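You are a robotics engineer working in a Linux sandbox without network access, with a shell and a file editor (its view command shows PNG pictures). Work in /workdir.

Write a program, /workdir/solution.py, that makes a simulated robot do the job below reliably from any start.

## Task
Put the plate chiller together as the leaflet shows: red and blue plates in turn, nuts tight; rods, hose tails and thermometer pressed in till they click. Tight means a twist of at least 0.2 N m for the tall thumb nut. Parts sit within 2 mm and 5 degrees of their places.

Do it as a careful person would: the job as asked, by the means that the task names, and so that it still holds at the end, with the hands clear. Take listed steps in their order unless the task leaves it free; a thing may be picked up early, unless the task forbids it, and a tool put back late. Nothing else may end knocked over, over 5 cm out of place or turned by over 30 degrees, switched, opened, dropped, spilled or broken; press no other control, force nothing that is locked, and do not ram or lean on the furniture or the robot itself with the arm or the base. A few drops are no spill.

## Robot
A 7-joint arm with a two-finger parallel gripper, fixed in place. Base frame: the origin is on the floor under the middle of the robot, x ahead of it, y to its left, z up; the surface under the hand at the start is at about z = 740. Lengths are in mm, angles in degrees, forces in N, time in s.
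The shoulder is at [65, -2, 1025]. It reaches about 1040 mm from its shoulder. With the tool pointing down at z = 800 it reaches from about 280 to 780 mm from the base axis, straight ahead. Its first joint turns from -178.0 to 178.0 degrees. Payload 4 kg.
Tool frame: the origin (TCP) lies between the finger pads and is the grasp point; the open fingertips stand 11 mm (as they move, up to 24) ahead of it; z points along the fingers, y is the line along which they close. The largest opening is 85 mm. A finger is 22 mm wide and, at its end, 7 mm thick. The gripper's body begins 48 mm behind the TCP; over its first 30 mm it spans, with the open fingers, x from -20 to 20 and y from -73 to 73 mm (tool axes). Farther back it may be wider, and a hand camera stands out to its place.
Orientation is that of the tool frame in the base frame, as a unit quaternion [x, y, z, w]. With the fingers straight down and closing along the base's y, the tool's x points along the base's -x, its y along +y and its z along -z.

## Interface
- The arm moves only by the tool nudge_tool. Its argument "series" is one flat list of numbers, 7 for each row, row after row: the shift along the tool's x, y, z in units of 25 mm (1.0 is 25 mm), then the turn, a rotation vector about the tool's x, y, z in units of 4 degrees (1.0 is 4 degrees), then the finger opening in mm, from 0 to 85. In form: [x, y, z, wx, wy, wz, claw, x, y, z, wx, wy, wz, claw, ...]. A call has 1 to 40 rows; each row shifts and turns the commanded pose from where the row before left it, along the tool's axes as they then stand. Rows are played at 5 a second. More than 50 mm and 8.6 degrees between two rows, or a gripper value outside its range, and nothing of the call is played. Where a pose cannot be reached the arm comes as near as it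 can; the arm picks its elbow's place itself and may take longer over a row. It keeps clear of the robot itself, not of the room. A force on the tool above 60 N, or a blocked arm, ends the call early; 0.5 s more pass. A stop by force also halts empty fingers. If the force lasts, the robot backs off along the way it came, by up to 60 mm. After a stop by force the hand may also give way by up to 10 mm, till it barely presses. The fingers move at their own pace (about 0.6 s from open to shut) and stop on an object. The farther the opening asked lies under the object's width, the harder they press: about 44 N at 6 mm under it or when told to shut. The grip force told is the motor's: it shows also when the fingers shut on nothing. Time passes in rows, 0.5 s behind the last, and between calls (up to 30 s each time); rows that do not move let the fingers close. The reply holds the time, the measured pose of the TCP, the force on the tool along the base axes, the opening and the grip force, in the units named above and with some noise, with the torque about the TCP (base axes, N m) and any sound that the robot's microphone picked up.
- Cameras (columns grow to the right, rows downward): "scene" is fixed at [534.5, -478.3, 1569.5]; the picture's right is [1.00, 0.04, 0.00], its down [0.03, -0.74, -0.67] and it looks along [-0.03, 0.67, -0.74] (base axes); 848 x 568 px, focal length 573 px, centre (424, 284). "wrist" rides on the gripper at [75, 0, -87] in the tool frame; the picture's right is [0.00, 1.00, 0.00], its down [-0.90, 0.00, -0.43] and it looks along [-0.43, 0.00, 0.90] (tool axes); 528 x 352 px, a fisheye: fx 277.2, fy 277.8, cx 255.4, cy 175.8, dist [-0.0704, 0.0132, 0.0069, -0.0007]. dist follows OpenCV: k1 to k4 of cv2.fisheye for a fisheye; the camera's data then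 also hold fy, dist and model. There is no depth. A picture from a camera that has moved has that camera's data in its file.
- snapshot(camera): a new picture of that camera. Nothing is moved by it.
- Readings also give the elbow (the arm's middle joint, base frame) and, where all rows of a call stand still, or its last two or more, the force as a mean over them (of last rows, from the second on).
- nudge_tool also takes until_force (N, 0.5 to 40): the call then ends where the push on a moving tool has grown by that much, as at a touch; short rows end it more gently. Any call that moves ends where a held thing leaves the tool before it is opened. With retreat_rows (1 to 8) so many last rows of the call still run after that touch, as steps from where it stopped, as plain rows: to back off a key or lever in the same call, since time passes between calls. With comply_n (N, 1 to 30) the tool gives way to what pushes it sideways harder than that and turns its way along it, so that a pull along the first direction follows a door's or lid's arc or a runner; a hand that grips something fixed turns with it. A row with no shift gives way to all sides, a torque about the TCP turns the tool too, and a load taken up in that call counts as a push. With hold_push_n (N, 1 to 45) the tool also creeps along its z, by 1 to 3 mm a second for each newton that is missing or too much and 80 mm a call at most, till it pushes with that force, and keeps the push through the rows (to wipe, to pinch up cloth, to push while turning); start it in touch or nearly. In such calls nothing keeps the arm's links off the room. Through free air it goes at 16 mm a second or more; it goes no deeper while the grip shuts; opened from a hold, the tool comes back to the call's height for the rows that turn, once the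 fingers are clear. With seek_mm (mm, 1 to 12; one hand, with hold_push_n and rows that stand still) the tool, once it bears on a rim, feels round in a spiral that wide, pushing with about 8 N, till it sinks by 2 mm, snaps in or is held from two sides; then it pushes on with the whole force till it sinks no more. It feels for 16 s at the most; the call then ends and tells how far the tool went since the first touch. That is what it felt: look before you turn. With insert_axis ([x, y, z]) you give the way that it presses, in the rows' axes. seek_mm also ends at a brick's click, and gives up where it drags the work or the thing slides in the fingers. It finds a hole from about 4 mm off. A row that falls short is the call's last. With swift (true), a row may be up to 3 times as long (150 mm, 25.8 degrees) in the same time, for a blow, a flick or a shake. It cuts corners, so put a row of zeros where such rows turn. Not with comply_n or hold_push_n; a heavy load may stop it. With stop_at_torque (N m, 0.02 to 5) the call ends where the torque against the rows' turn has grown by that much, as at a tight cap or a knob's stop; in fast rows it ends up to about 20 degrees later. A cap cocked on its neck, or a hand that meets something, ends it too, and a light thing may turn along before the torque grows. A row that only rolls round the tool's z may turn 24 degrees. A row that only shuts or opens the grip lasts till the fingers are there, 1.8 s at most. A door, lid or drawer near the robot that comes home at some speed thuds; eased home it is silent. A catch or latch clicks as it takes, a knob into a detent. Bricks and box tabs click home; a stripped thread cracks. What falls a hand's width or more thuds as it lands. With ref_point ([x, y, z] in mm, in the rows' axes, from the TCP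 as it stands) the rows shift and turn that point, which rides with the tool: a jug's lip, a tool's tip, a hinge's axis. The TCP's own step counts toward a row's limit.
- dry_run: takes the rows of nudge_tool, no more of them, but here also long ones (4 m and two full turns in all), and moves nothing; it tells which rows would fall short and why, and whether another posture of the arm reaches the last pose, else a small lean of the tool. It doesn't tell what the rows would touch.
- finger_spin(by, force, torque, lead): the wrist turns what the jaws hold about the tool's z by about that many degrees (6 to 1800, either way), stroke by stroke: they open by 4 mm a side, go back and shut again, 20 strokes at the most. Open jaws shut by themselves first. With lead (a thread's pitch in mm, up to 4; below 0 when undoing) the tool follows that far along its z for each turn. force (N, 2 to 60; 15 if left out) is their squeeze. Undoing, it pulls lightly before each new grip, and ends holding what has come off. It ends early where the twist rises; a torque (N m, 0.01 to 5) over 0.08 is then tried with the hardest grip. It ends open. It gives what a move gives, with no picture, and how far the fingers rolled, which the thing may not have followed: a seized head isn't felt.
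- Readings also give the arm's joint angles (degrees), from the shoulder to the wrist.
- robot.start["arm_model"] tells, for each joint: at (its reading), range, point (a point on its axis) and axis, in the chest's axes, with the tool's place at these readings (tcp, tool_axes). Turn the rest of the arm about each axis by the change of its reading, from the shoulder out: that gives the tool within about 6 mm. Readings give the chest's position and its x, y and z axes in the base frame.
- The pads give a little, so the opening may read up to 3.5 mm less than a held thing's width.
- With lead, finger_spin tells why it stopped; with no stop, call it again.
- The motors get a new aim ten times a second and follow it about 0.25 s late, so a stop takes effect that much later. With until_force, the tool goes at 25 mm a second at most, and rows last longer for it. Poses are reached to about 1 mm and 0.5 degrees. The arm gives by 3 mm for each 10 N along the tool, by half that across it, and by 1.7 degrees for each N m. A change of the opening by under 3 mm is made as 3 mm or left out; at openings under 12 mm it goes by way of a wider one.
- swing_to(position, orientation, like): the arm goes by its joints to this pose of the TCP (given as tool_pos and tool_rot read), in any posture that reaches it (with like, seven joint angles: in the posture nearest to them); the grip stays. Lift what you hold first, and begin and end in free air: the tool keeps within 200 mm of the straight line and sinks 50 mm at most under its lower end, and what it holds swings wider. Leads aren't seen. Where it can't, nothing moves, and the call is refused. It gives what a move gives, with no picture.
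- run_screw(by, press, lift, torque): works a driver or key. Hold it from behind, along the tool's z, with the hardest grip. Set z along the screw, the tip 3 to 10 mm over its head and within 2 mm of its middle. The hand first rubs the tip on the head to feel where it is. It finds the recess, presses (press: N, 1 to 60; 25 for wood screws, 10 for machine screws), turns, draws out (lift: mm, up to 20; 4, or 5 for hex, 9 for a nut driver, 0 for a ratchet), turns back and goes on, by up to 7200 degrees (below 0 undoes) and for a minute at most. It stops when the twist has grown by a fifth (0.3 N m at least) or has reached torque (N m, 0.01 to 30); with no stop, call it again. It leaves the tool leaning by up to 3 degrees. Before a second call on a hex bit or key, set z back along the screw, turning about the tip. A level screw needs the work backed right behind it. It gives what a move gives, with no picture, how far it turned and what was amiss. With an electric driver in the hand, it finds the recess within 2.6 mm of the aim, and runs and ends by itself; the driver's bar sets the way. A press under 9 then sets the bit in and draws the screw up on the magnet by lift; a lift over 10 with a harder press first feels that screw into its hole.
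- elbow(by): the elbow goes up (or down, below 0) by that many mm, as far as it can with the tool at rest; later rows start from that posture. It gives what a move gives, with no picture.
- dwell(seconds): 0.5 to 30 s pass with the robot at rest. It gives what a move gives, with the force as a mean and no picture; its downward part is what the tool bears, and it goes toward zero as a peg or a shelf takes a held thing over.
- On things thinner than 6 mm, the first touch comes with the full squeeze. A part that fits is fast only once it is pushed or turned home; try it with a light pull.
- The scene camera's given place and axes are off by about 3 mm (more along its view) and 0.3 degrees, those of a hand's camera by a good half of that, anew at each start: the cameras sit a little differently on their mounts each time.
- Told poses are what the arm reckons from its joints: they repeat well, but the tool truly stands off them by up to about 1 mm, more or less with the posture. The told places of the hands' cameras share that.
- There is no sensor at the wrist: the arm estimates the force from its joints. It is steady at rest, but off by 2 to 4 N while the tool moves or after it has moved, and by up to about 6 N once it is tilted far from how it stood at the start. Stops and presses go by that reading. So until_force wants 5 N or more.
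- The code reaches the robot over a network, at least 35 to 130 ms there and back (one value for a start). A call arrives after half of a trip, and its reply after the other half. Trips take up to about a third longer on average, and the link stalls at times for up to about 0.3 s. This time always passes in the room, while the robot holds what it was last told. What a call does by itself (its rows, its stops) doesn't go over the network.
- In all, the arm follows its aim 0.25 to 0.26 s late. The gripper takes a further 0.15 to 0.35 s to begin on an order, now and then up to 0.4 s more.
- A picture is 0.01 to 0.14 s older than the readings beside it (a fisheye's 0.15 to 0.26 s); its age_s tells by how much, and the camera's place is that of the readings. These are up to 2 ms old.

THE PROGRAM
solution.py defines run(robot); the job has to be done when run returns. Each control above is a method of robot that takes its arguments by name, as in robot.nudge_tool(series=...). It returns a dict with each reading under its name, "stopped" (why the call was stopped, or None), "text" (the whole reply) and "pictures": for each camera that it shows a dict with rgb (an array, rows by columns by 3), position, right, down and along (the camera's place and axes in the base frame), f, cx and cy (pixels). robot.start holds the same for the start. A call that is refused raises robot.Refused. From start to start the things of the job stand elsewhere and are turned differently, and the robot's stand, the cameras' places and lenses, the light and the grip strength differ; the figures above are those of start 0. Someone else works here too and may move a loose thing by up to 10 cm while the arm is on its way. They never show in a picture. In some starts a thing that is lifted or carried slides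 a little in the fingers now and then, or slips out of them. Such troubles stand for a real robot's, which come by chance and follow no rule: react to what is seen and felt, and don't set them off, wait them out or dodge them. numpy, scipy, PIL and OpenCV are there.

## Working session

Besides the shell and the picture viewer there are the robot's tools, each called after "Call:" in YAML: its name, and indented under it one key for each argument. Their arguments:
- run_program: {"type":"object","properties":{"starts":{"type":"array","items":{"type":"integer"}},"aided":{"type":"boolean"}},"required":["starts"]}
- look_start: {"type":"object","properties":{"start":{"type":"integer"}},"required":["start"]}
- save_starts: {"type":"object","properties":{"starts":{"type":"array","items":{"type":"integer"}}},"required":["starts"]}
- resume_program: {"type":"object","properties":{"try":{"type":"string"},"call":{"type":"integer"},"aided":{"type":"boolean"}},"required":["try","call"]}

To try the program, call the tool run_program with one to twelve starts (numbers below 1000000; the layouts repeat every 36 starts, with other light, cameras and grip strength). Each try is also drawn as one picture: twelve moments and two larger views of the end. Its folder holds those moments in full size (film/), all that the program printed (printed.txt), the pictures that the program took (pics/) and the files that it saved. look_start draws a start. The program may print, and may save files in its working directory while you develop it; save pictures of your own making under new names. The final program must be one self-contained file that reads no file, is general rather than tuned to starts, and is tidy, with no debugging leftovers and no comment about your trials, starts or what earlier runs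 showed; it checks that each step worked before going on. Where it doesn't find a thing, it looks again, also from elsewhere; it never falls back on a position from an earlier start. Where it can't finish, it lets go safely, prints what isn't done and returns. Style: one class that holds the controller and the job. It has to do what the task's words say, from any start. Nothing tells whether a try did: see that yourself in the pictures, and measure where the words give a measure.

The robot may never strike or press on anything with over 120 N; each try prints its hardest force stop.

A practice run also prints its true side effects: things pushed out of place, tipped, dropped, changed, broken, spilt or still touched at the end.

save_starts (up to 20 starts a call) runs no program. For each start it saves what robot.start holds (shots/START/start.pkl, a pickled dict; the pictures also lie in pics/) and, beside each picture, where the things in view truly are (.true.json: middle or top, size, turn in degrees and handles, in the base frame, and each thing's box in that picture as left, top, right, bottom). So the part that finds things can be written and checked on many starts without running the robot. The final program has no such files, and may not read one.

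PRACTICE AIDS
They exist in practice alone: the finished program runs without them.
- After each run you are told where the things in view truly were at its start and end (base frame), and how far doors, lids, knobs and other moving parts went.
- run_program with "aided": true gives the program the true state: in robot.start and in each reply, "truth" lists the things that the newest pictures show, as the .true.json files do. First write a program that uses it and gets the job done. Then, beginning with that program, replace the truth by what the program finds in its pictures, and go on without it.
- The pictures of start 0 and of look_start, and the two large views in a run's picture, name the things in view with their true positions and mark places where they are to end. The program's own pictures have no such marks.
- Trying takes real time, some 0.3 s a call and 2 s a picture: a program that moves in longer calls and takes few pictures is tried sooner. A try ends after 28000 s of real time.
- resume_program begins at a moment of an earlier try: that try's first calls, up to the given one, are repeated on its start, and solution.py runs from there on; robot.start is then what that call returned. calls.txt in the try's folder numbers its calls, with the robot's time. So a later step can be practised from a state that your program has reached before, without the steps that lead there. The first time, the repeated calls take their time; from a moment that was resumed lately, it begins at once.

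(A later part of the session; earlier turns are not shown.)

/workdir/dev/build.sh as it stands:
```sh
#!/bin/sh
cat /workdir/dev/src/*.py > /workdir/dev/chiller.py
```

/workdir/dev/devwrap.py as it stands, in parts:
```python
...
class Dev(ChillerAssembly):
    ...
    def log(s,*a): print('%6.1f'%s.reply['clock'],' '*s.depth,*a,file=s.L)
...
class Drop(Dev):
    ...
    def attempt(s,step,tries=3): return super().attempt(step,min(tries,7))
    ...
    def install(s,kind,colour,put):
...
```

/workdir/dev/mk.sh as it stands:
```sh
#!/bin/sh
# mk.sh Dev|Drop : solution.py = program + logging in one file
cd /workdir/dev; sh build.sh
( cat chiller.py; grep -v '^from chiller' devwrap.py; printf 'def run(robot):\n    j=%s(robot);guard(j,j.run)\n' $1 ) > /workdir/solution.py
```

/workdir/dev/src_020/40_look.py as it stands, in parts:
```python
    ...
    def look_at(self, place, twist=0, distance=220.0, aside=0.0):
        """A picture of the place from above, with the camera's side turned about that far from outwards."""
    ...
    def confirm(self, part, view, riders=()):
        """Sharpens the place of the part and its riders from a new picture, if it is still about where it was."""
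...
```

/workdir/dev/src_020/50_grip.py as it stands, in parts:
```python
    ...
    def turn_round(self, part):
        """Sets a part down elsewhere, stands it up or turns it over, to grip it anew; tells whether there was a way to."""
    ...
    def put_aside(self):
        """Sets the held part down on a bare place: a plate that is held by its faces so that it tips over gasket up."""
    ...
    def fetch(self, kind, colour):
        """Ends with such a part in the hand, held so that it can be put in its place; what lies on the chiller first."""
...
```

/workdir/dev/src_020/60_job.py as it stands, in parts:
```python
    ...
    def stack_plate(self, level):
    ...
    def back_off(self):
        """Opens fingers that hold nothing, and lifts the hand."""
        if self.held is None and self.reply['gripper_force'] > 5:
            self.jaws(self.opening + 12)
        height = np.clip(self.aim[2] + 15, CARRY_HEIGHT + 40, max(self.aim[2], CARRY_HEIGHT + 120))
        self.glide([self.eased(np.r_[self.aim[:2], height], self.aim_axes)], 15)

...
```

```bash
cd /workdir/dev; cat >> devwrap.py <<'E'
class Plates(Drop):
    """practises plates that lie on the table, upside down or fallen"""
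    P={'rod':0,'plate':0,'cover':0}
    prefer=None
    def loose(s,kind,colour):
        parts=super().loose(kind,colour)
        first=[p for p in parts if p is s.prefer or any(p is q for q in s.dropped)]
        return first or parts
    def fit_plates(s):
        try:
            s.attempt(lambda:s.fetch('plate','red'));p=s.prefer=s.held
            s.put_aside();s.confirm(p,s.look_at(p.pos))
            if int(s.robot.start['pictures']['scene']['rgb'].sum())%3:
                s.log('FLIP');p.kind='back';p.stays=True
                s.turn_round(p)
        except RuntimeError as e:
            s.log('!! PREP',e);s.back_off()
        for level in range(5):
            s.P=dict(s.P,plate=.7 if level else 0)
            s.install('plate',('red','blue')[level%2],lambda:s.stack_plate(level))
        raise RuntimeError('enough')
E
cd /workdir; sh dev/mk.sh Plates; python3 -c "import solution"
```

```text
(no output)
```

Call:
run_program:
  starts: [0,1,2,3,4,5,6,7,8,9,10,11]

```text
start 0: the program ran to its end; ended at 513 s after 278 calls; force stops 0; side effects: none; picture: runs/020_start0/film.png
truly, at the start (base frame, mm): chiller base middle [504.0, 304.0, 782.0], turned -47.0 degrees; red gasket plate middle [126.0, 368.0, 756.0], turned -51.0 degrees; red gasket plate middle [193.0, 422.0, 756.0], turned -51.0 degrees; red gasket plate middle [260.0, 475.0, 756.0], turned -51.0 degrees; red gasket plate middle [327.0, 529.0, 756.0], turned -51.0 degrees; blue gasket plate middle [599.0, -122.0, 756.0], turned -46.0 degrees; blue gasket plate middle [661.0, -63.0, 756.0], turned -46.0 degrees; blue gasket plate middle [723.0, -4.0, 756.0], turned -46.0 degrees; blue gasket plate middle [786.0, 56.0, 756.0], turned -46.0 degrees; black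 pressure plate middle [339.0, 243.0, 754.0], turned -56.0 degrees; brass guide rod middle [466.0, 151.0, 791.0], turned -44.0 degrees; brass guide rod middle [562.0, 61.0, 791.0], turned -44.0 degrees; tall thumb nut middle [407.0, 596.0, 753.0], turned 97.0 degrees; tall thumb nut middle [469.0, 490.0, 753.0], turned 19.0 degrees; tall thumb nut middle [461.0, -15.0, 753.0], turned 174.0 degrees; tall thumb nut middle [805.0, 205.0, 753.0], turned 76.0 degrees
truly, at the end (base frame, mm): chiller base middle [504.0, 304.0, 782.0], turned -47.0 degrees; red gasket plate middle [125.0, 368.0, 756.0], turned -51.0 degrees; red gasket plate middle [504.0, 304.0, 774.0], turned 133.0 degrees; red gasket plate middle [504.0, 303.0, 765.0], turned 133.0 degrees; red gasket plate middle [504.0, 303.0, 757.0], turned -47.0 degrees; blue gasket plate middle [599.0, -122.0, 756.0], turned -46.0 degrees; blue gasket plate middle [661.0, -63.0, 756.0], turned -46.0 degrees; blue gasket plate middle [504.0, 304.0, 770.0], turned -47.0 degrees; blue gasket plate middle [504.0, 303.0, 761.0], turned 133.0 degrees; black pressure plate middle [339.0, 243.0, 754.0], turned -56.0 degrees; brass guide rod middle [561.0, 242.0, 782.0], turned -37.0 degrees; brass guide rod middle [447.0, 365.0, 782.0], turned 3.0 degrees; tall thumb nut middle [407.0, 596.0, 753.0], turned 97.0 degrees; tall thumb nut middle [469.0, 490.0, 753.0], turned 19.0 degrees; tall thumb nut middle [461.0, -15.0, 753.0], turned 174.0 degrees; tall thumb nut middle [805.0, 205.0, 753.0], turned 76.0 degrees
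Trying again: the blue gasket plate was let fall.
Trying again: the red gasket plate was let fall.
Trying again: the red gasket plate was let fall.
Stopped: enough. Not done: gasket plates, pressure plate, thumb nuts, hose tails, thermometer

start 1: the program ran to its end; ended at 196 s after 111 calls; force stops 0; side effects: ch red2 is still touched; picture: runs/020_start1/film.png
truly, at the start (base frame, mm): chiller base middle [403.0, 389.0, 782.0], turned -45.0 degrees; red gasket plate middle [104.0, 547.0, 756.0], turned -46.0 degrees; red gasket plate middle [166.0, 607.0, 756.0], turned -46.0 degrees; red gasket plate middle [227.0, 667.0, 756.0], turned -46.0 degrees; red gasket plate middle [289.0, 727.0, 756.0], turned -46.0 degrees; blue gasket plate middle [533.0, 44.0, 756.0], turned -64.0 degrees; blue gasket plate middle [610.0, 82.0, 756.0], turned -64.0 degrees; blue gasket plate middle [688.0, 119.0, 756.0], turned -64.0 degrees; blue gasket plate middle [765.0, 156.0, 756.0], turned -64.0 degrees; black pressure plate middle [228.0, 375.0, 754.0], turned -43.0 degrees; brass guide rod middle [342.0, 235.0, 791.0], turned -45.0 degrees; brass guide rod middle [436.0, 142.0, 791.0], turned -45.0 degrees; tall thumb nut middle [431.0, 526.0, 753.0], turned -163.0 degrees; tall thumb nut middle [599.0, 390.0, 753.0], turned -119.0 degrees; tall thumb nut middle [473.0, 189.0, 753.0], turned 60.0 degrees; tall thumb nut middle [515.0, 401.0, 753.0], turned 131.0 degrees
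truly, at the end (base frame, mm): chiller base middle [403.0, 389.0, 782.0], turned -45.0 degrees; red gasket plate middle [104.0, 547.0, 756.0], turned -46.0 degrees; red gasket plate middle [166.0, 607.0, 756.0], turned -46.0 degrees; red gasket plate middle [311.0, 548.0, 861.0], turned -136.0 degrees; red gasket plate middle [289.0, 727.0, 756.0], turned -46.0 degrees; blue gasket plate middle [533.0, 44.0, 756.0], turned -64.0 degrees; blue gasket plate middle [610.0, 82.0, 756.0], turned -64.0 degrees; blue gasket plate middle [688.0, 119.0, 756.0], turned -64.0 degrees; blue gasket plate middle [765.0, 156.0, 756.0], turned -64.0 degrees; black pressure plate middle [228.0, 375.0, 754.0], turned -43.0 degrees; brass guide rod middle [462.0, 330.0, 782.0], turned -55.0 degrees; brass guide rod middle [343.0, 448.0, 782.0], turned -5.0 degrees; tall thumb nut middle [431.0, 526.0, 753.0], turned -163.0 degrees; tall thumb nut middle [599.0, 390.0, 753.0], turned -119.0 degrees; tall thumb nut middle [473.0, 189.0, 753.0], turned 60.0 degrees; tall thumb nut middle [515.0, 401.0, 753.0], turned 131.0 degrees
BUG set_down KeyError('back')
Stopped: 'back'. Not done: gasket plates, pressure plate, thumb nuts, hose tails, thermometer
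BUG set_down KeyError('back')
The hand could not be cleared: 'back'.

start 2: the program ran to its end; ended at 198 s after 111 calls; force stops 0; side effects: ch red2 is still touched; picture: runs/020_start2/film.png
truly, at the start (base frame, mm): chiller base middle [610.0, 90.0, 782.0], turned -90.0 degrees; red gasket plate middle [477.0, 443.0, 756.0], turned -95.0 degrees; red gasket plate middle [562.0, 436.0, 756.0], turned -95.0 degrees; red gasket plate middle [648.0, 428.0, 756.0], turned -95.0 degrees; red gasket plate middle [734.0, 421.0, 756.0], turned -95.0 degrees; blue gasket plate middle [500.0, -240.0, 756.0], turned -113.0 degrees; blue gasket plate middle [579.0, -273.0, 756.0], turned -113.0 degrees; blue gasket plate middle [659.0, -307.0, 756.0], turned -113.0 degrees; blue gasket plate middle [738.0, -340.0, 756.0], turned -113.0 degrees; black pressure plate middle [440.0, 185.0, 754.0], turned -90.0 degrees; brass guide rod middle [500.0, 28.0, 791.0], turned -92.0 degrees; brass guide rod middle [496.0, -104.0, 791.0], turned -92.0 degrees; tall thumb nut middle [386.0, 366.0, 753.0], turned 84.0 degrees; tall thumb nut middle [571.0, 224.0, 753.0], turned 124.0 degrees; tall thumb nut middle [374.0, 31.0, 753.0], turned 66.0 degrees; tall thumb nut middle [739.0, -49.0, 753.0], turned -54.0 degrees
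truly, at the end (base frame, mm): chiller base middle [610.0, 90.0, 782.0], turned -90.0 degrees; red gasket plate middle [477.0, 443.0, 756.0], turned -95.0 degrees; red gasket plate middle [563.0, 436.0, 756.0], turned -95.0 degrees; red gasket plate middle [633.0, 299.0, 861.0], turned -5.0 degrees; red gasket plate middle [734.0, 421.0, 756.0], turned -95.0 degrees; blue gasket plate middle [500.0, -240.0, 756.0], turned -113.0 degrees; blue gasket plate middle [579.0, -273.0, 756.0], turned -113.0 degrees; blue gasket plate middle [659.0, -307.0, 756.0], turned -113.0 degrees; blue gasket plate middle [738.0, -340.0, 756.0], turned -113.0 degrees; black pressure plate middle [440.0, 185.0, 754.0], turned -90.0 degrees; brass guide rod middle [610.0, 6.0, 782.0], turned -90.0 degrees; brass guide rod middle [610.0, 174.0, 782.0], turned -60.0 degrees; tall thumb nut middle [386.0, 366.0, 753.0], turned 84.0 degrees; tall thumb nut middle [571.0, 224.0, 753.0], turned 124.0 degrees; tall thumb nut middle [374.0, 31.0, 753.0], turned 66.0 degrees; tall thumb nut middle [739.0, -49.0, 753.0], turned -54.0 degrees
BUG set_down KeyError('back')
Stopped: 'back'. Not done: gasket plates, pressure plate, thumb nuts, hose tails, thermometer
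BUG set_down KeyError('back')
The hand could not be cleared: 'back'.

start 3: the program ran to its end; ended at 497 s after 284 calls; force stops 0; side effects: none; picture: runs/020_start3/film.png
truly, at the start (base frame, mm): chiller base middle [556.0, 295.0, 782.0], turned -45.0 degrees; red gasket plate middle [184.0, 366.0, 756.0], turned -48.0 degrees; red gasket plate middle [248.0, 424.0, 756.0], turned -48.0 degrees; red gasket plate middle [312.0, 481.0, 756.0], turned -48.0 degrees; red gasket plate middle [376.0, 538.0, 756.0], turned -48.0 degrees; blue gasket plate middle [651.0, -94.0, 756.0], turned -44.0 degrees; blue gasket plate middle [711.0, -33.0, 756.0], turned -44.0 degrees; blue gasket plate middle [771.0, 29.0, 756.0], turned -44.0 degrees; blue gasket plate middle [832.0, 90.0, 756.0], turned -44.0 degrees; black pressure plate middle [409.0, 259.0, 754.0], turned -46.0 degrees; brass guide rod middle [516.0, 146.0, 791.0], turned -45.0 degrees; brass guide rod middle [610.0, 53.0, 791.0], turned -45.0 degrees; tall thumb nut middle [647.0, 374.0, 753.0], turned -39.0 degrees; tall thumb nut middle [444.0, 577.0, 753.0], turned -52.0 degrees; tall thumb nut middle [920.0, 6.0, 753.0], turned 58.0 degrees; tall thumb nut middle [711.0, 268.0, 753.0], turned -98.0 degrees
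truly, at the end (base frame, mm): chiller base middle [556.0, 295.0, 782.0], turned -45.0 degrees; red gasket plate middle [183.0, 366.0, 756.0], turned -48.0 degrees; red gasket plate middle [555.0, 294.0, 774.0], turned 135.0 degrees; red gasket plate middle [556.0, 294.0, 765.0], turned 135.0 degrees; red gasket plate middle [556.0, 294.0, 757.0], turned 135.0 degrees; blue gasket plate middle [647.0, -99.0, 756.0], turned -44.0 degrees; blue gasket plate middle [707.0, -37.0, 756.0], turned -44.0 degrees; blue gasket plate middle [556.0, 295.0, 761.0], turned -45.0 degrees; blue gasket plate middle [557.0, 295.0, 770.0], turned 135.0 degrees; black pressure plate middle [409.0, 259.0, 754.0], turned -46.0 degrees; brass guide rod middle [615.0, 235.0, 782.0], turned -56.0 degrees; brass guide rod middle [496.0, 354.0, 782.0], turned -5.0 degrees; tall thumb nut middle [647.0, 374.0, 753.0], turned -39.0 degrees; tall thumb nut middle [444.0, 577.0, 753.0], turned -52.0 degrees; tall thumb nut middle [920.0, 6.0, 753.0], turned 58.0 degrees; tall thumb nut middle [711.0, 268.0, 753.0], turned -98.0 degrees
Trying again: the red gasket plate was let fall.
Trying again: the red gasket plate slipped out of the fingers.
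Trying again: the blue gasket plate was let fall.
Stopped: enough. Not done: gasket plates, pressure plate, thumb nuts, hose tails, thermometer

start 4: the program ran to its end; ended at 187 s after 108 calls; force stops 0; side effects: ch red3 is still touched; picture: runs/020_start4/film.png
truly, at the start (base frame, mm): chiller base middle [515.0, -36.0, 782.0], turned -89.0 degrees; red gasket plate middle [323.0, 308.0, 756.0], turned -103.0 degrees; red gasket plate middle [406.0, 289.0, 756.0], turned -103.0 degrees; red gasket plate middle [490.0, 270.0, 756.0], turned -103.0 degrees; red gasket plate middle [574.0, 251.0, 756.0], turned -103.0 degrees; blue gasket plate middle [323.0, -405.0, 756.0], turned -90.0 degrees; blue gasket plate middle [409.0, -405.0, 756.0], turned -90.0 degrees; blue gasket plate middle [495.0, -406.0, 756.0], turned -90.0 degrees; blue gasket plate middle [581.0, -406.0, 756.0], turned -90.0 degrees; black pressure plate middle [337.0, 93.0, 754.0], turned -5.0 degrees; brass guide rod middle [391.0, -113.0, 791.0], turned -92.0 degrees; brass guide rod middle [386.0, -245.0, 791.0], turned -92.0 degrees; tall thumb nut middle [604.0, 60.0, 753.0], turned 13.0 degrees; tall thumb nut middle [515.0, 103.0, 753.0], turned 4.0 degrees; tall thumb nut middle [774.0, -352.0, 753.0], turned 46.0 degrees; tall thumb nut middle [315.0, -21.0, 753.0], turned -17.0 degrees
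truly, at the end (base frame, mm): chiller base middle [515.0, -36.0, 782.0], turned -89.0 degrees; red gasket plate middle [323.0, 308.0, 756.0], turned -103.0 degrees; red gasket plate middle [406.0, 289.0, 756.0], turned -103.0 degrees; red gasket plate middle [490.0, 270.0, 756.0], turned -103.0 degrees; red gasket plate middle [638.0, 350.0, 859.0], turned -43.0 degrees; blue gasket plate middle [323.0, -405.0, 756.0], turned -90.0 degrees; blue gasket plate middle [409.0, -405.0, 756.0], turned -90.0 degrees; blue gasket plate middle [495.0, -406.0, 756.0], turned -90.0 degrees; blue gasket plate middle [581.0, -406.0, 756.0], turned -90.0 degrees; black pressure plate middle [337.0, 93.0, 754.0], turned -5.0 degrees; brass guide rod middle [516.0, -120.0, 782.0], turned -89.0 degrees; brass guide rod middle [514.0, 48.0, 782.0], turned -49.0 degrees; tall thumb nut middle [604.0, 60.0, 753.0], turned 13.0 degrees; tall thumb nut middle [515.0, 103.0, 753.0], turned 4.0 degrees; tall thumb nut middle [315.0, -21.0, 753.0], turned -17.0 degrees; red hose tail middle [544.0, -214.0, 749.0], turned 114.0 degrees
BUG set_down KeyError('back')
Stopped: 'back'. Not done: gasket plates, pressure plate, thumb nuts, hose tails, thermometer
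BUG set_down KeyError('back')
The hand could not be cleared: 'back'.

start 5: the program ran to its end; ended at 198 s after 113 calls; force stops 0; side effects: ch red2 is still touched; picture: runs/020_start5/film.png
truly, at the start (base frame, mm): chiller base middle [599.0, 146.0, 782.0], turned 89.0 degrees; red gasket plate middle [425.0, 410.0, 756.0], turned -83.0 degrees; red gasket plate middle [511.0, 421.0, 756.0], turned -83.0 degrees; red gasket plate middle [596.0, 431.0, 756.0], turned -83.0 degrees; red gasket plate middle [681.0, 442.0, 756.0], turned -83.0 degrees; blue gasket plate middle [469.0, -241.0, 756.0], turned -106.0 degrees; blue gasket plate middle [552.0, -265.0, 756.0], turned -106.0 degrees; blue gasket plate middle [634.0, -289.0, 756.0], turned -106.0 degrees; blue gasket plate middle [717.0, -314.0, 756.0], turned -106.0 degrees; black pressure plate middle [466.0, 195.0, 754.0], turned -93.0 degrees; brass guide rod middle [470.0, 54.0, 791.0], turned -88.0 degrees; brass guide rod middle [474.0, -78.0, 791.0], turned -88.0 degrees; tall thumb nut middle [358.0, 242.0, 753.0], turned 9.0 degrees; tall thumb nut middle [591.0, 306.0, 753.0], turned 172.0 degrees; tall thumb nut middle [617.0, -20.0, 753.0], turned 117.0 degrees; tall thumb nut middle [718.0, 174.0, 753.0], turned 128.0 degrees
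truly, at the end (base frame, mm): chiller base middle [599.0, 146.0, 782.0], turned 89.0 degrees; red gasket plate middle [425.0, 410.0, 756.0], turned -83.0 degrees; red gasket plate middle [511.0, 421.0, 756.0], turned -83.0 degrees; red gasket plate middle [435.0, 574.0, 860.0], turned 7.0 degrees; red gasket plate middle [681.0, 442.0, 756.0], turned -83.0 degrees; blue gasket plate middle [469.0, -241.0, 756.0], turned -106.0 degrees; blue gasket plate middle [552.0, -265.0, 756.0], turned -106.0 degrees; blue gasket plate middle [634.0, -289.0, 756.0], turned -106.0 degrees; blue gasket plate middle [717.0, -314.0, 756.0], turned -106.0 degrees; black pressure plate middle [466.0, 195.0, 754.0], turned -93.0 degrees; brass guide rod middle [598.0, 62.0, 782.0], turned -81.0 degrees; brass guide rod middle [601.0, 230.0, 782.0], turned -61.0 degrees; tall thumb nut middle [358.0, 242.0, 753.0], turned 9.0 degrees; tall thumb nut middle [591.0, 306.0, 753.0], turned 172.0 degrees; tall thumb nut middle [617.0, -20.0, 753.0], turned 117.0 degrees; tall thumb nut middle [718.0, 174.0, 753.0], turned 128.0 degrees
BUG turn_over KeyError('back')
Stopped: 'back'. Not done: gasket plates, pressure plate, thumb nuts, hose tails, thermometer
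BUG set_down KeyError('back')
The hand could not be cleared: 'back'.

start 6: the program ran to its end; ended at 210 s after 112 calls; force stops 0; side effects: ch red1 is still touched; picture: runs/020_start6/film.png
truly, at the start (base frame, mm): chiller base middle [485.0, 397.0, 782.0], turned -48.0 degrees; red gasket plate middle [155.0, 609.0, 756.0], turned -55.0 degrees; red gasket plate middle [225.0, 658.0, 756.0], turned -55.0 degrees; red gasket plate middle [296.0, 707.0, 756.0], turned -55.0 degrees; red gasket plate middle [366.0, 756.0, 756.0], turned -55.0 degrees; blue gasket plate middle [652.0, -36.0, 756.0], turned -22.0 degrees; blue gasket plate middle [684.0, 44.0, 756.0], turned -22.0 degrees; blue gasket plate middle [717.0, 123.0, 756.0], turned -22.0 degrees; blue gasket plate middle [750.0, 203.0, 756.0], turned -22.0 degrees; black pressure plate middle [286.0, 336.0, 754.0], turned -45.0 degrees; brass guide rod middle [403.0, 211.0, 791.0], turned -39.0 degrees; brass guide rod middle [506.0, 128.0, 791.0], turned -39.0 degrees; tall thumb nut middle [419.0, 534.0, 753.0], turned -173.0 degrees; tall thumb nut middle [620.0, 319.0, 753.0], turned -171.0 degrees; tall thumb nut middle [482.0, 248.0, 753.0], turned 38.0 degrees; tall thumb nut middle [616.0, 411.0, 753.0], turned 164.0 degrees
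truly, at the end (base frame, mm): chiller base middle [485.0, 397.0, 782.0], turned -48.0 degrees; red gasket plate middle [156.0, 592.0, 756.0], turned -43.0 degrees; red gasket plate middle [311.0, 549.0, 858.0], turned 34.0 degrees; red gasket plate middle [296.0, 707.0, 756.0], turned -55.0 degrees; red gasket plate middle [366.0, 756.0, 756.0], turned -55.0 degrees; blue gasket plate middle [652.0, -36.0, 756.0], turned -22.0 degrees; blue gasket plate middle [684.0, 44.0, 756.0], turned -22.0 degrees; blue gasket plate middle [717.0, 123.0, 756.0], turned -22.0 degrees; blue gasket plate middle [750.0, 203.0, 756.0], turned -22.0 degrees; black pressure plate middle [286.0, 336.0, 754.0], turned -45.0 degrees; brass guide rod middle [541.0, 335.0, 782.0], turned -37.0 degrees; brass guide rod middle [428.0, 459.0, 782.0], turned -8.0 degrees; tall thumb nut middle [419.0, 534.0, 753.0], turned -173.0 degrees; tall thumb nut middle [620.0, 319.0, 753.0], turned -171.0 degrees; tall thumb nut middle [482.0, 248.0, 753.0], turned 38.0 degrees; tall thumb nut middle [616.0, 411.0, 753.0], turned 164.0 degrees
BUG turn_over KeyError('back')
Stopped: 'back'. Not done: gasket plates, pressure plate, thumb nuts, hose tails, thermometer
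BUG set_down KeyError('back')
The hand could not be cleared: 'back'.

start 7: the program ran to its end; ended at 205 s after 109 calls; force stops 0; side effects: ch red3 is still touched; picture: runs/020_start7/film.png
truly, at the start (base frame, mm): chiller base middle [509.0, 354.0, 782.0], turned -45.0 degrees; red gasket plate middle [128.0, 467.0, 756.0], turned -53.0 degrees; red gasket plate middle [196.0, 519.0, 756.0], turned -53.0 degrees; red gasket plate middle [265.0, 571.0, 756.0], turned -53.0 degrees; red gasket plate middle [333.0, 623.0, 756.0], turned -53.0 degrees; blue gasket plate middle [637.0, 26.0, 756.0], turned -44.0 degrees; blue gasket plate middle [697.0, 88.0, 756.0], turned -44.0 degrees; blue gasket plate middle [757.0, 149.0, 756.0], turned -44.0 degrees; blue gasket plate middle [817.0, 211.0, 756.0], turned -44.0 degrees; black pressure plate middle [327.0, 310.0, 754.0], turned -41.0 degrees; brass guide rod middle [450.0, 210.0, 791.0], turned -47.0 degrees; brass guide rod middle [541.0, 114.0, 791.0], turned -47.0 degrees; tall thumb nut middle [401.0, 509.0, 753.0], turned 61.0 degrees; tall thumb nut middle [507.0, 482.0, 753.0], turned -159.0 degrees; tall thumb nut middle [371.0, 127.0, 753.0], turned -27.0 degrees; tall thumb nut middle [610.0, 415.0, 753.0], turned 58.0 degrees
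truly, at the end (base frame, mm): chiller base middle [509.0, 354.0, 782.0], turned -45.0 degrees; red gasket plate middle [128.0, 467.0, 756.0], turned -53.0 degrees; red gasket plate middle [196.0, 519.0, 756.0], turned -53.0 degrees; red gasket plate middle [265.0, 571.0, 756.0], turned -53.0 degrees; red gasket plate middle [161.0, 673.0, 860.0], turned 37.0 degrees; blue gasket plate middle [637.0, 26.0, 756.0], turned -44.0 degrees; blue gasket plate middle [757.0, 149.0, 756.0], turned -44.0 degrees; blue gasket plate middle [817.0, 211.0, 756.0], turned -44.0 degrees; black pressure plate middle [327.0, 310.0, 754.0], turned -41.0 degrees; brass guide rod middle [568.0, 294.0, 782.0], turned -44.0 degrees; brass guide rod middle [450.0, 413.0, 782.0], turned -14.0 degrees; tall thumb nut middle [401.0, 509.0, 753.0], turned 61.0 degrees; tall thumb nut middle [507.0, 482.0, 753.0], turned -159.0 degrees; tall thumb nut middle [371.0, 127.0, 753.0], turned -27.0 degrees; tall thumb nut middle [610.0, 415.0, 753.0], turned 58.0 degrees; blue hose tail middle [418.0, 110.0, 749.0], turned -59.0 degrees
BUG turn_over KeyError('back')
Stopped: 'back'. Not done: gasket plates, pressure plate, thumb nuts, hose tails, thermometer
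BUG set_down KeyError('back')
The hand could not be cleared: 'back'.

start 8: the program ran to its end; ended at 181 s after 112 calls; force stops 0; side effects: ch red3 is still touched; picture: runs/020_start8/film.png
truly, at the start (base frame, mm): chiller base middle [571.0, 0.0, 782.0], turned -91.0 degrees; red gasket plate middle [404.0, 330.0, 756.0], turned -90.0 degrees; red gasket plate middle [490.0, 329.0, 756.0], turned -90.0 degrees; red gasket plate middle [576.0, 329.0, 756.0], turned -90.0 degrees; red gasket plate middle [662.0, 328.0, 756.0], turned -90.0 degrees; blue gasket plate middle [469.0, -347.0, 756.0], turned -91.0 degrees; blue gasket plate middle [555.0, -348.0, 756.0], turned -91.0 degrees; blue gasket plate middle [641.0, -350.0, 756.0], turned -91.0 degrees; blue gasket plate middle [727.0, -352.0, 756.0], turned -91.0 degrees; black pressure plate middle [441.0, 103.0, 754.0], turned -91.0 degrees; brass guide rod middle [468.0, -62.0, 791.0], turned -90.0 degrees; brass guide rod middle [468.0, -194.0, 791.0], turned -90.0 degrees; tall thumb nut middle [729.0, 280.0, 753.0], turned -82.0 degrees; tall thumb nut middle [710.0, -22.0, 753.0], turned 39.0 degrees; tall thumb nut middle [618.0, -222.0, 753.0], turned -146.0 degrees; tall thumb nut middle [589.0, -156.0, 753.0], turned -11.0 degrees
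truly, at the end (base frame, mm): chiller base middle [571.0, 0.0, 782.0], turned -91.0 degrees; red gasket plate middle [404.0, 330.0, 756.0], turned -90.0 degrees; red gasket plate middle [490.0, 329.0, 756.0], turned -90.0 degrees; red gasket plate middle [576.0, 329.0, 756.0], turned -90.0 degrees; red gasket plate middle [660.0, 200.0, 860.0], turned 179.0 degrees; blue gasket plate middle [469.0, -347.0, 756.0], turned -91.0 degrees; blue gasket plate middle [555.0, -348.0, 756.0], turned -91.0 degrees; blue gasket plate middle [641.0, -350.0, 756.0], turned -91.0 degrees; blue gasket plate middle [727.0, -352.0, 756.0], turned -91.0 degrees; black pressure plate middle [441.0, 103.0, 754.0], turned -91.0 degrees; brass guide rod middle [569.0, -84.0, 782.0], turned -81.0 degrees; brass guide rod middle [572.0, 84.0, 782.0], turned -51.0 degrees; tall thumb nut middle [729.0, 280.0, 753.0], turned -82.0 degrees; tall thumb nut middle [710.0, -22.0, 753.0], turned 39.0 degrees; tall thumb nut middle [618.0, -222.0, 753.0], turned -146.0 degrees; tall thumb nut middle [589.0, -156.0, 753.0], turned -11.0 degrees
BUG set_down KeyError('back')
Stopped: 'back'. Not done: gasket plates, pressure plate, thumb nuts, hose tails, thermometer
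BUG set_down KeyError('back')
The hand could not be cleared: 'back'.

start 9: the program ran to its end; ended at 196 s after 108 calls; force stops 0; side effects: ch red3 is still touched; picture: runs/020_start9/film.png
truly, at the start (base frame, mm): chiller base middle [564.0, 256.0, 782.0], turned 49.0 degrees; red gasket plate middle [197.0, 331.0, 756.0], turned -41.0 degrees; red gasket plate middle [254.0, 395.0, 756.0], turned -41.0 degrees; red gasket plate middle [311.0, 460.0, 756.0], turned -41.0 degrees; red gasket plate middle [368.0, 525.0, 756.0], turned -41.0 degrees; blue gasket plate middle [669.0, -161.0, 756.0], turned -29.0 degrees; blue gasket plate middle [711.0, -86.0, 756.0], turned -29.0 degrees; blue gasket plate middle [753.0, -10.0, 756.0], turned -29.0 degrees; blue gasket plate middle [794.0, 65.0, 756.0], turned -29.0 degrees; black pressure plate middle [370.0, 195.0, 754.0], turned -45.0 degrees; brass guide rod middle [481.0, 111.0, 791.0], turned -45.0 degrees; brass guide rod middle [574.0, 17.0, 791.0], turned -45.0 degrees; tall thumb nut middle [246.0, 195.0, 753.0], turned -104.0 degrees; tall thumb nut middle [419.0, 334.0, 753.0], turned 126.0 degrees; tall thumb nut middle [878.0, 181.0, 753.0], turned 26.0 degrees; tall thumb nut middle [676.0, 167.0, 753.0], turned 75.0 degrees
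truly, at the end (base frame, mm): chiller base middle [564.0, 256.0, 782.0], turned 49.0 degrees; red gasket plate middle [197.0, 331.0, 756.0], turned -41.0 degrees; red gasket plate middle [254.0, 395.0, 756.0], turned -41.0 degrees; red gasket plate middle [311.0, 460.0, 756.0], turned -41.0 degrees; red gasket plate middle [310.0, 625.0, 859.0], turned 18.0 degrees; blue gasket plate middle [669.0, -161.0, 756.0], turned -29.0 degrees; blue gasket plate middle [711.0, -86.0, 756.0], turned -29.0 degrees; black pressure plate middle [370.0, 195.0, 754.0], turned -45.0 degrees; brass guide rod middle [509.0, 192.0, 782.0], turned -51.0 degrees; tall thumb nut middle [246.0, 195.0, 753.0], turned -104.0 degrees; tall thumb nut middle [419.0, 334.0, 753.0], turned 126.0 degrees; red hose tail middle [480.0, 353.0, 749.0], turned -171.0 degrees; blue hose tail middle [310.0, 100.0, 749.0], turned -20.0 degrees; dial thermometer middle [585.0, 114.0, 751.0], turned 39.0 degrees; drying rails middle [282.0, 428.0, 747.0], turned -41.0 degrees; chiller leaflet middle [651.0, 488.0, 873.0], turned -46.0 degrees
BUG set_down KeyError('back')
Stopped: 'back'. Not done: gasket plates, pressure plate, thumb nuts, hose tails, thermometer
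BUG set_down KeyError('back')
The hand could not be cleared: 'back'.

start 10: the program ran to its end; ended at 201 s after 109 calls; force stops 0; side effects: ch red2 is still touched; picture: runs/020_start10/film.png
truly, at the start (base frame, mm): chiller base middle [393.0, 526.0, 782.0], turned 154.0 degrees; red gasket plate middle [82.0, 568.0, 756.0], turned -51.0 degrees; red gasket plate middle [149.0, 623.0, 756.0], turned -51.0 degrees; red gasket plate middle [216.0, 677.0, 756.0], turned -51.0 degrees; red gasket plate middle [282.0, 731.0, 756.0], turned -51.0 degrees; blue gasket plate middle [580.0, 82.0, 756.0], turned -49.0 degrees; blue gasket plate middle [644.0, 139.0, 756.0], turned -49.0 degrees; blue gasket plate middle [709.0, 195.0, 756.0], turned -49.0 degrees; blue gasket plate middle [773.0, 252.0, 756.0], turned -49.0 degrees; black pressure plate middle [286.0, 407.0, 754.0], turned -45.0 degrees; brass guide rod middle [449.0, 337.0, 791.0], turned -40.0 degrees; brass guide rod middle [549.0, 252.0, 791.0], turned -40.0 degrees; tall thumb nut middle [519.0, 430.0, 753.0], turned 130.0 degrees; tall thumb nut middle [479.0, 780.0, 753.0], turned -122.0 degrees; tall thumb nut middle [669.0, 332.0, 753.0], turned 127.0 degrees; tall thumb nut middle [596.0, 431.0, 753.0], turned -46.0 degrees
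truly, at the end (base frame, mm): chiller base middle [393.0, 526.0, 782.0], turned 154.0 degrees; red gasket plate middle [82.0, 568.0, 756.0], turned -51.0 degrees; red gasket plate middle [149.0, 623.0, 756.0], turned -51.0 degrees; red gasket plate middle [-15.0, 674.0, 858.0], turned 39.0 degrees; red gasket plate middle [282.0, 731.0, 756.0], turned -51.0 degrees; blue gasket plate middle [580.0, 82.0, 756.0], turned -49.0 degrees; blue gasket plate middle [644.0, 139.0, 756.0], turned -49.0 degrees; blue gasket plate middle [709.0, 195.0, 756.0], turned -49.0 degrees; blue gasket plate middle [773.0, 252.0, 756.0], turned -49.0 degrees; black pressure plate middle [286.0, 407.0, 754.0], turned -45.0 degrees; brass guide rod middle [469.0, 489.0, 782.0], turned -26.0 degrees; brass guide rod middle [318.0, 563.0, 782.0], turned -6.0 degrees; tall thumb nut middle [519.0, 430.0, 753.0], turned 130.0 degrees; tall thumb nut middle [479.0, 780.0, 753.0], turned -122.0 degrees; tall thumb nut middle [669.0, 332.0, 753.0], turned 127.0 degrees; tall thumb nut middle [596.0, 431.0, 753.0], turned -46.0 degrees
BUG turn_over KeyError('back')
Stopped: 'back'. Not done: gasket plates, pressure plate, thumb nuts, hose tails, thermometer
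BUG set_down KeyError('back')
The hand could not be cleared: 'back'.

start 11: the program ran to its end; ended at 185 s after 109 calls; force stops 0; side effects: ch red3 is still touched; picture: runs/020_start11/film.png
truly, at the start (base frame, mm): chiller base middle [550.0, -81.0, 782.0], turned -93.0 degrees; red gasket plate middle [408.0, 233.0, 756.0], turned -92.0 degrees; red gasket plate middle [494.0, 230.0, 756.0], turned -92.0 degrees; red gasket plate middle [580.0, 226.0, 756.0], turned -92.0 degrees; red gasket plate middle [666.0, 223.0, 756.0], turned -92.0 degrees; blue gasket plate middle [379.0, -442.0, 756.0], turned -90.0 degrees; blue gasket plate middle [465.0, -442.0, 756.0], turned -90.0 degrees; blue gasket plate middle [551.0, -441.0, 756.0], turned -90.0 degrees; blue gasket plate middle [637.0, -441.0, 756.0], turned -90.0 degrees; black pressure plate middle [393.0, -6.0, 754.0], turned -91.0 degrees; brass guide rod middle [418.0, -162.0, 791.0], turned -90.0 degrees; brass guide rod middle [418.0, -294.0, 791.0], turned -90.0 degrees; tall thumb nut middle [300.0, -62.0, 753.0], turned 57.0 degrees; tall thumb nut middle [673.0, 67.0, 753.0], turned -97.0 degrees; tall thumb nut middle [616.0, -269.0, 753.0], turned 113.0 degrees; tall thumb nut middle [664.0, -78.0, 753.0], turned -45.0 degrees
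truly, at the end (base frame, mm): chiller base middle [550.0, -81.0, 782.0], turned -93.0 degrees; red gasket plate middle [408.0, 233.0, 756.0], turned -92.0 degrees; red gasket plate middle [494.0, 230.0, 756.0], turned -92.0 degrees; red gasket plate middle [580.0, 226.0, 756.0], turned -92.0 degrees; red gasket plate middle [636.0, 375.0, 859.0], turned -32.0 degrees; blue gasket plate middle [379.0, -442.0, 756.0], turned -90.0 degrees; blue gasket plate middle [465.0, -442.0, 756.0], turned -90.0 degrees; blue gasket plate middle [551.0, -441.0, 756.0], turned -90.0 degrees; blue gasket plate middle [637.0, -441.0, 756.0], turned -90.0 degrees; black pressure plate middle [393.0, -6.0, 754.0], turned -91.0 degrees; brass guide rod middle [546.0, -165.0, 782.0], turned -83.0 degrees; brass guide rod middle [555.0, 3.0, 782.0], turned -43.0 degrees; tall thumb nut middle [300.0, -62.0, 753.0], turned 57.0 degrees; tall thumb nut middle [673.0, 67.0, 753.0], turned -97.0 degrees; tall thumb nut middle [616.0, -269.0, 753.0], turned 113.0 degrees; tall thumb nut middle [664.0, -78.0, 753.0], turned -45.0 degrees
BUG set_down KeyError('back')
Stopped: 'back'. Not done: gasket plates, pressure plate, thumb nuts, hose tails, thermometer
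BUG set_down KeyError('back')
The hand could not be cleared: 'back'.
```

```bash
cd /workdir; grep -A14 "BUG" runs/020_start1/log.txt | tail -8; for s in 0 3; do echo == $s; grep -v "travel:\|swing:\|twist" runs/020_start$s/log.txt | awk '$1+0>=125 && $1 ~ /^[0-9]/' | grep "take\|!!\|DROP\|search\|put_aside\|plan_turn\|check_seat\|sight_hold" | cut -c1-170; done
```

```text
    self.travel(self.within_reach(pos + 24 * UP, axes), axes, floor=TABLE + 20)
    ~~~~~~~~~~~^^^^^^^^^^^^^^^^^^^^^^^^^^^^^^^^^^^^^^^^^^^^^^^^^^^^^^^^^^^^^^^^
  File "solution.py", line 2059, in travel
    s.armed=s.held is not None and not any(s.held is p for p in s.dropped) and s.rng.random()<s.P[s.held.kind]
                                                                                              ~~~^^^^^^^^^^^^^
KeyError: 'back'

 196.0  END cpu 36
== 0
 133.7    take: open 7.7 F44 at [-0.8  0.  62.5]
 153.0   take red gasket plate [324.7 529.1 754. ] y128.8 t0.0 m0.79 lean 0 open 60 cost 7.6
 168.0   take: open 55.6 F43 at [ 0.1 -0.   9.3]
 168.0   plan_turn: to [310.1 650.1 761. ] lean 0 width 56 cpu 33
 178.2  put_aside: [308.3 650.4 800.2]
 189.1    take red gasket plate [307.3 650.  740. ] y-171.5 t0.0 m0.77 lean 0 open 72 cost 15.6
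 202.4    take: open 56.0 F44 at [-0.7 -0.  20.2]
 211.3     sight_hold: #17 at [-0.6  0.9 21.4] m0.71 tilt 0.4
 221.1   check_seat: None d[-0.1 -0.9 -1.5] red gasket plate [502.8 302.5 753.5] y132.5 t0.8 m0.77
 221.1    take blue gasket plate [784.9  55.4 754. ] y133.8 t0.0 m0.79 lean 0 open 60 cost 9.3
 235.8    take: open 55.6 F43 at [8.1 0.  8.2]
 235.8      DROP blue gasket plate [784.4  54.6 774.5] y133.7 t0.3 m0.76 row 13 of 16
 241.9      !! travel the blue gasket plate was let fall [497.5 309.1 851. ] [ 41.5  41.4  11.   83.9  -8.7  55.5 -75.7]
 244.4   search blue gasket plate [503.  303.2 842.9] y132.6 t0.1 m0.76
 257.1   search: #21 blue gasket plate [518.3 275.4 796.6] y123.8 t24.0 m0.76
 257.1    take blue gasket plate [518.3 275.4 796.6] y123.8 t24.0 m0.76 lean 24 open 72 cost 13.0
 278.6    take: open 56.0 F44 at [ 0.5 -0.  14.8]
 287.6     sight_hold: #23 at [-0.4  0.7 15.4] m0.66 tilt 0.6
 297.0   check_seat: None d[ 0.2 -0.7 -1.4] blue gasket plate [502.8 302.8 757.8] y-47.3 t0.6 m0.79
 297.0    take red gasket plate [258.2 475.1 754. ] y128.8 t0.0 m0.79 lean 0 open 60 cost 7.5
 318.7    take: open 55.6 F44 at [-0.1  0.   8.9]
 318.7      DROP red gasket plate [259.2 474.9 773.7] y128.6 t0.1 m0.75 row 5 of 6
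 322.9      !! travel the red gasket plate was let fall [259.1 475.  899.6] [ 42.4  43.4 -44.7  83.6  32.   66.2  36.3]
 325.1   search red gasket plate [259.3 474.9 890.9] y128.6 t0.3 m0.75
 350.9   search: #27 red gasket plate [258.9 472.3 754. ] y128.2 t0.0 m0.95
 350.9    take red gasket plate [258.9 472.3 754. ] y128.2 t0.0 m0.95 lean 0 open 60 cost 7.5
 371.9    take: open 55.6 F44 at [-0.1 -0.   8.2]
 380.1     sight_hold: #29 at [-1.   0.4  8.9] m0.71 tilt 0.5
 389.4   check_seat: None d[ 0.3 -0.4 -1.6] red gasket plate [502.9 303.  761.8] y-47.5 t0.5 m0.73
 389.4    take blue gasket plate [722.8  -3.9 754. ] y133.8 t0.0 m0.78 lean 0 open 60 cost 7.2
 408.3    take: open 55.6 F43 at [0.4 0.  8.4]
 413.3     sight_hold: #32 at [0.1 0.7 9. ] m0.67 tilt 0.6
 422.3   check_seat: None d[-0.1  0.5 -1.5] blue gasket plate [502.7 304.3 766.1] y132.8 t0.7 m0.77
 422.3    take red gasket plate [191.2 421.1 754. ] y128.7 t0.0 m0.79 lean 0 open 60 cost 7.4
 440.0    take: open 55.6 F44 at [-0.  -0.  10.1]
 440.0      DROP red gasket plate [191.5 420.5 770.8] y128.7 t0.1 m0.76 row 5 of 6
 444.1      !! travel the red gasket plate was let fall [191.  420.6 898.7] [ 41.2  36.  -48.6  99.4  31.   58.8  27.8]
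 446.4   search red gasket plate [191.  420.6 888.8] y128.8 t0.1 m0.76
 471.5   search: #36 red gasket plate [188.5 426.8 754. ] y129.7 t0.0 m0.96
 471.5    take red gasket plate [188.5 426.8 754. ] y129.7 t0.0 m0.96 lean 0 open 60 cost 7.4
 494.3    take: open 55.6 F43 at [ 0.3 -0.   8.7]
 502.1     sight_hold: #38 at [-0.7  0.8  9.5] m0.71 tilt 0.1
 510.7   check_seat: None d[ 0.4  0.4 -1.3] red gasket plate [503.2 304.  770.5] y-47.4 t0.6 m0.78
== 3
 144.1   take red gasket plate [376.  539.6 754. ] y131.8 t0.0 m0.61 lean 0 open 60 cost 7.7
 158.9   take: open 55.7 F33 at [0.2 0.  7. ]
 158.9   plan_turn: to [459.8 449.8 761.1] lean 0 width 56 cpu 25
 171.8  put_aside: [460.1 449.9 800.8]
 175.4    take red gasket plate [459.9 450.1 740. ] y72.0 t0.0 m0.74 lean 0 open 72 cost 14.5
 186.2    take: open 56.0 F32 at [-0.7  0.  19.6]
 192.2     sight_hold: #17 at [-1.2 -0.9 19.8] m0.67 tilt 0.7
 201.6   check_seat: None d[-0.2 -0.9 -0.6] red gasket plate [555.9 295.  754.4] y-45.1 t0.8 m0.75
 201.6    take blue gasket plate [771.5  30.3 754. ] y135.5 t0.0 m0.56 lean 0 open 60 cost 7.2
 218.5    take: open 55.7 F32 at [-0.1 -0.   9. ]
 223.1     sight_hold: #20 at [-0.8 -0.7  9.4] m0.64 tilt 0.8
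 231.9   check_seat: None d[ 0.3  0.9 -1.1] blue gasket plate [556.2 296.9 758.1] y135.2 t1.0 m0.75
 231.9    take red gasket plate [311.9 482.3 754. ] y131.6 t0.0 m0.68 lean 0 open 60 cost 7.6
 248.6    take: open 56.0 F33 at [-0.8  0.  10.2]
 248.6      DROP red gasket plate [311.7 482.  771.9] y131.4 t0.3 m0.66 row 5 of 6
 252.5      !! travel the red gasket plate was let fall [311.7 483.1 899.4] [ 40.3  46.2 -42.8  77.1  31.8  68.8  45.8]
 254.6   search red gasket plate [311.5 482.3 888.9] y131.3 t0.3 m0.66
 280.8   search: #24 red gasket plate [315.3 481.4 754. ] y130.6 t0.0 m0.86
 280.8    take red gasket plate [315.3 481.4 754. ] y130.6 t0.0 m0.86 lean 0 open 60 cost 7.6
 299.8    take: open 55.7 F32 at [ 0.1  0.  10.6]
 303.4       !! send the red gasket plate slipped out of the fingers [428.2 419.1 857.3] [ 60.4  44.4  21.9  78.5 -17.9  60.4  20.1]
 305.7   search red gasket plate [428.2 419.3 846.7] y55.4 t0.4 m0.68
 325.1   search: #27 red gasket plate [411.5 432.8 747.9] y-115.4 t6.1 m0.70
 325.1    take red gasket plate [411.5 432.8 747.9] y-115.4 t6.1 m0.70 lean 6 open 72 cost 13.8
 348.0    take: open 56.0 F33 at [-0.4  0.  15.3]
 354.4     sight_hold: #29 at [-1.1 -0.8 15.5] m0.61 tilt 0.5
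 363.0   check_seat: None d[ 0.1 -0.5 -0.7] red gasket plate [556.2 295.4 762.7] y135.1 t0.8 m0.70
 382.3    take blue gasket plate [772.4  31.  754. ] y135.8 t0.0 m0.66 lean 0 open 60 cost 7.2
 398.4    take: open 55.7 F33 at [-0.2 -0.  10.5]
 398.4      DROP blue gasket plate [771.5  30.  771.9] y135.6 t0.1 m0.67 row 13 of 15
 404.1      !! travel the blue gasket plate was let fall [555.7 294.7 853.9] [ 31.8  45.9   2.3  73.4  -1.9  60.7 -74.2]
 406.7   search blue gasket plate [555.5 294.9 843.5] y135.1 t0.0 m0.67
 419.7   search: #34 blue gasket plate [572.  282.5 797.5] y-50.3 t18.7 m0.67
 419.7    take blue gasket plate [572.  282.5 797.5] y-50.3 t18.7 m0.67 lean 19 open 72 cost 6.6
 436.9    take: open 56.0 F33 at [ 0.  -0.   8.6]
 445.7     sight_hold: #36 at [-0.8 -0.5  8.7] m0.59 tilt 0.5
 453.9   check_seat: None d[ 0.7  0.6 -1. ] blue gasket plate [556.7 296.6 766.6] y135.1 t0.9 m0.72
 453.9    take red gasket plate [247.7 425.2 754. ] y131.6 t0.0 m0.66 lean 0 open 60 cost 7.6
 474.2    take: open 55.7 F32 at [ 0.  -0.   8.2]
 486.6     sight_hold: #39 at [-0.6 -0.6  8.3] m0.66 tilt 0.5
 494.6   check_seat: None d[-0.5 -0.2 -0.5] red gasket plate [555.5 295.5 771.3] y-45.0 t0.9 m0.66
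```

```bash
cd /workdir; sed -i 's/s.P\[s.held.kind\]/s.P.get(s.held.kind,0)/' dev/devwrap.py; sh dev/mk.sh Plates; python3 -c "import solution"
```

```text
(no output)
```

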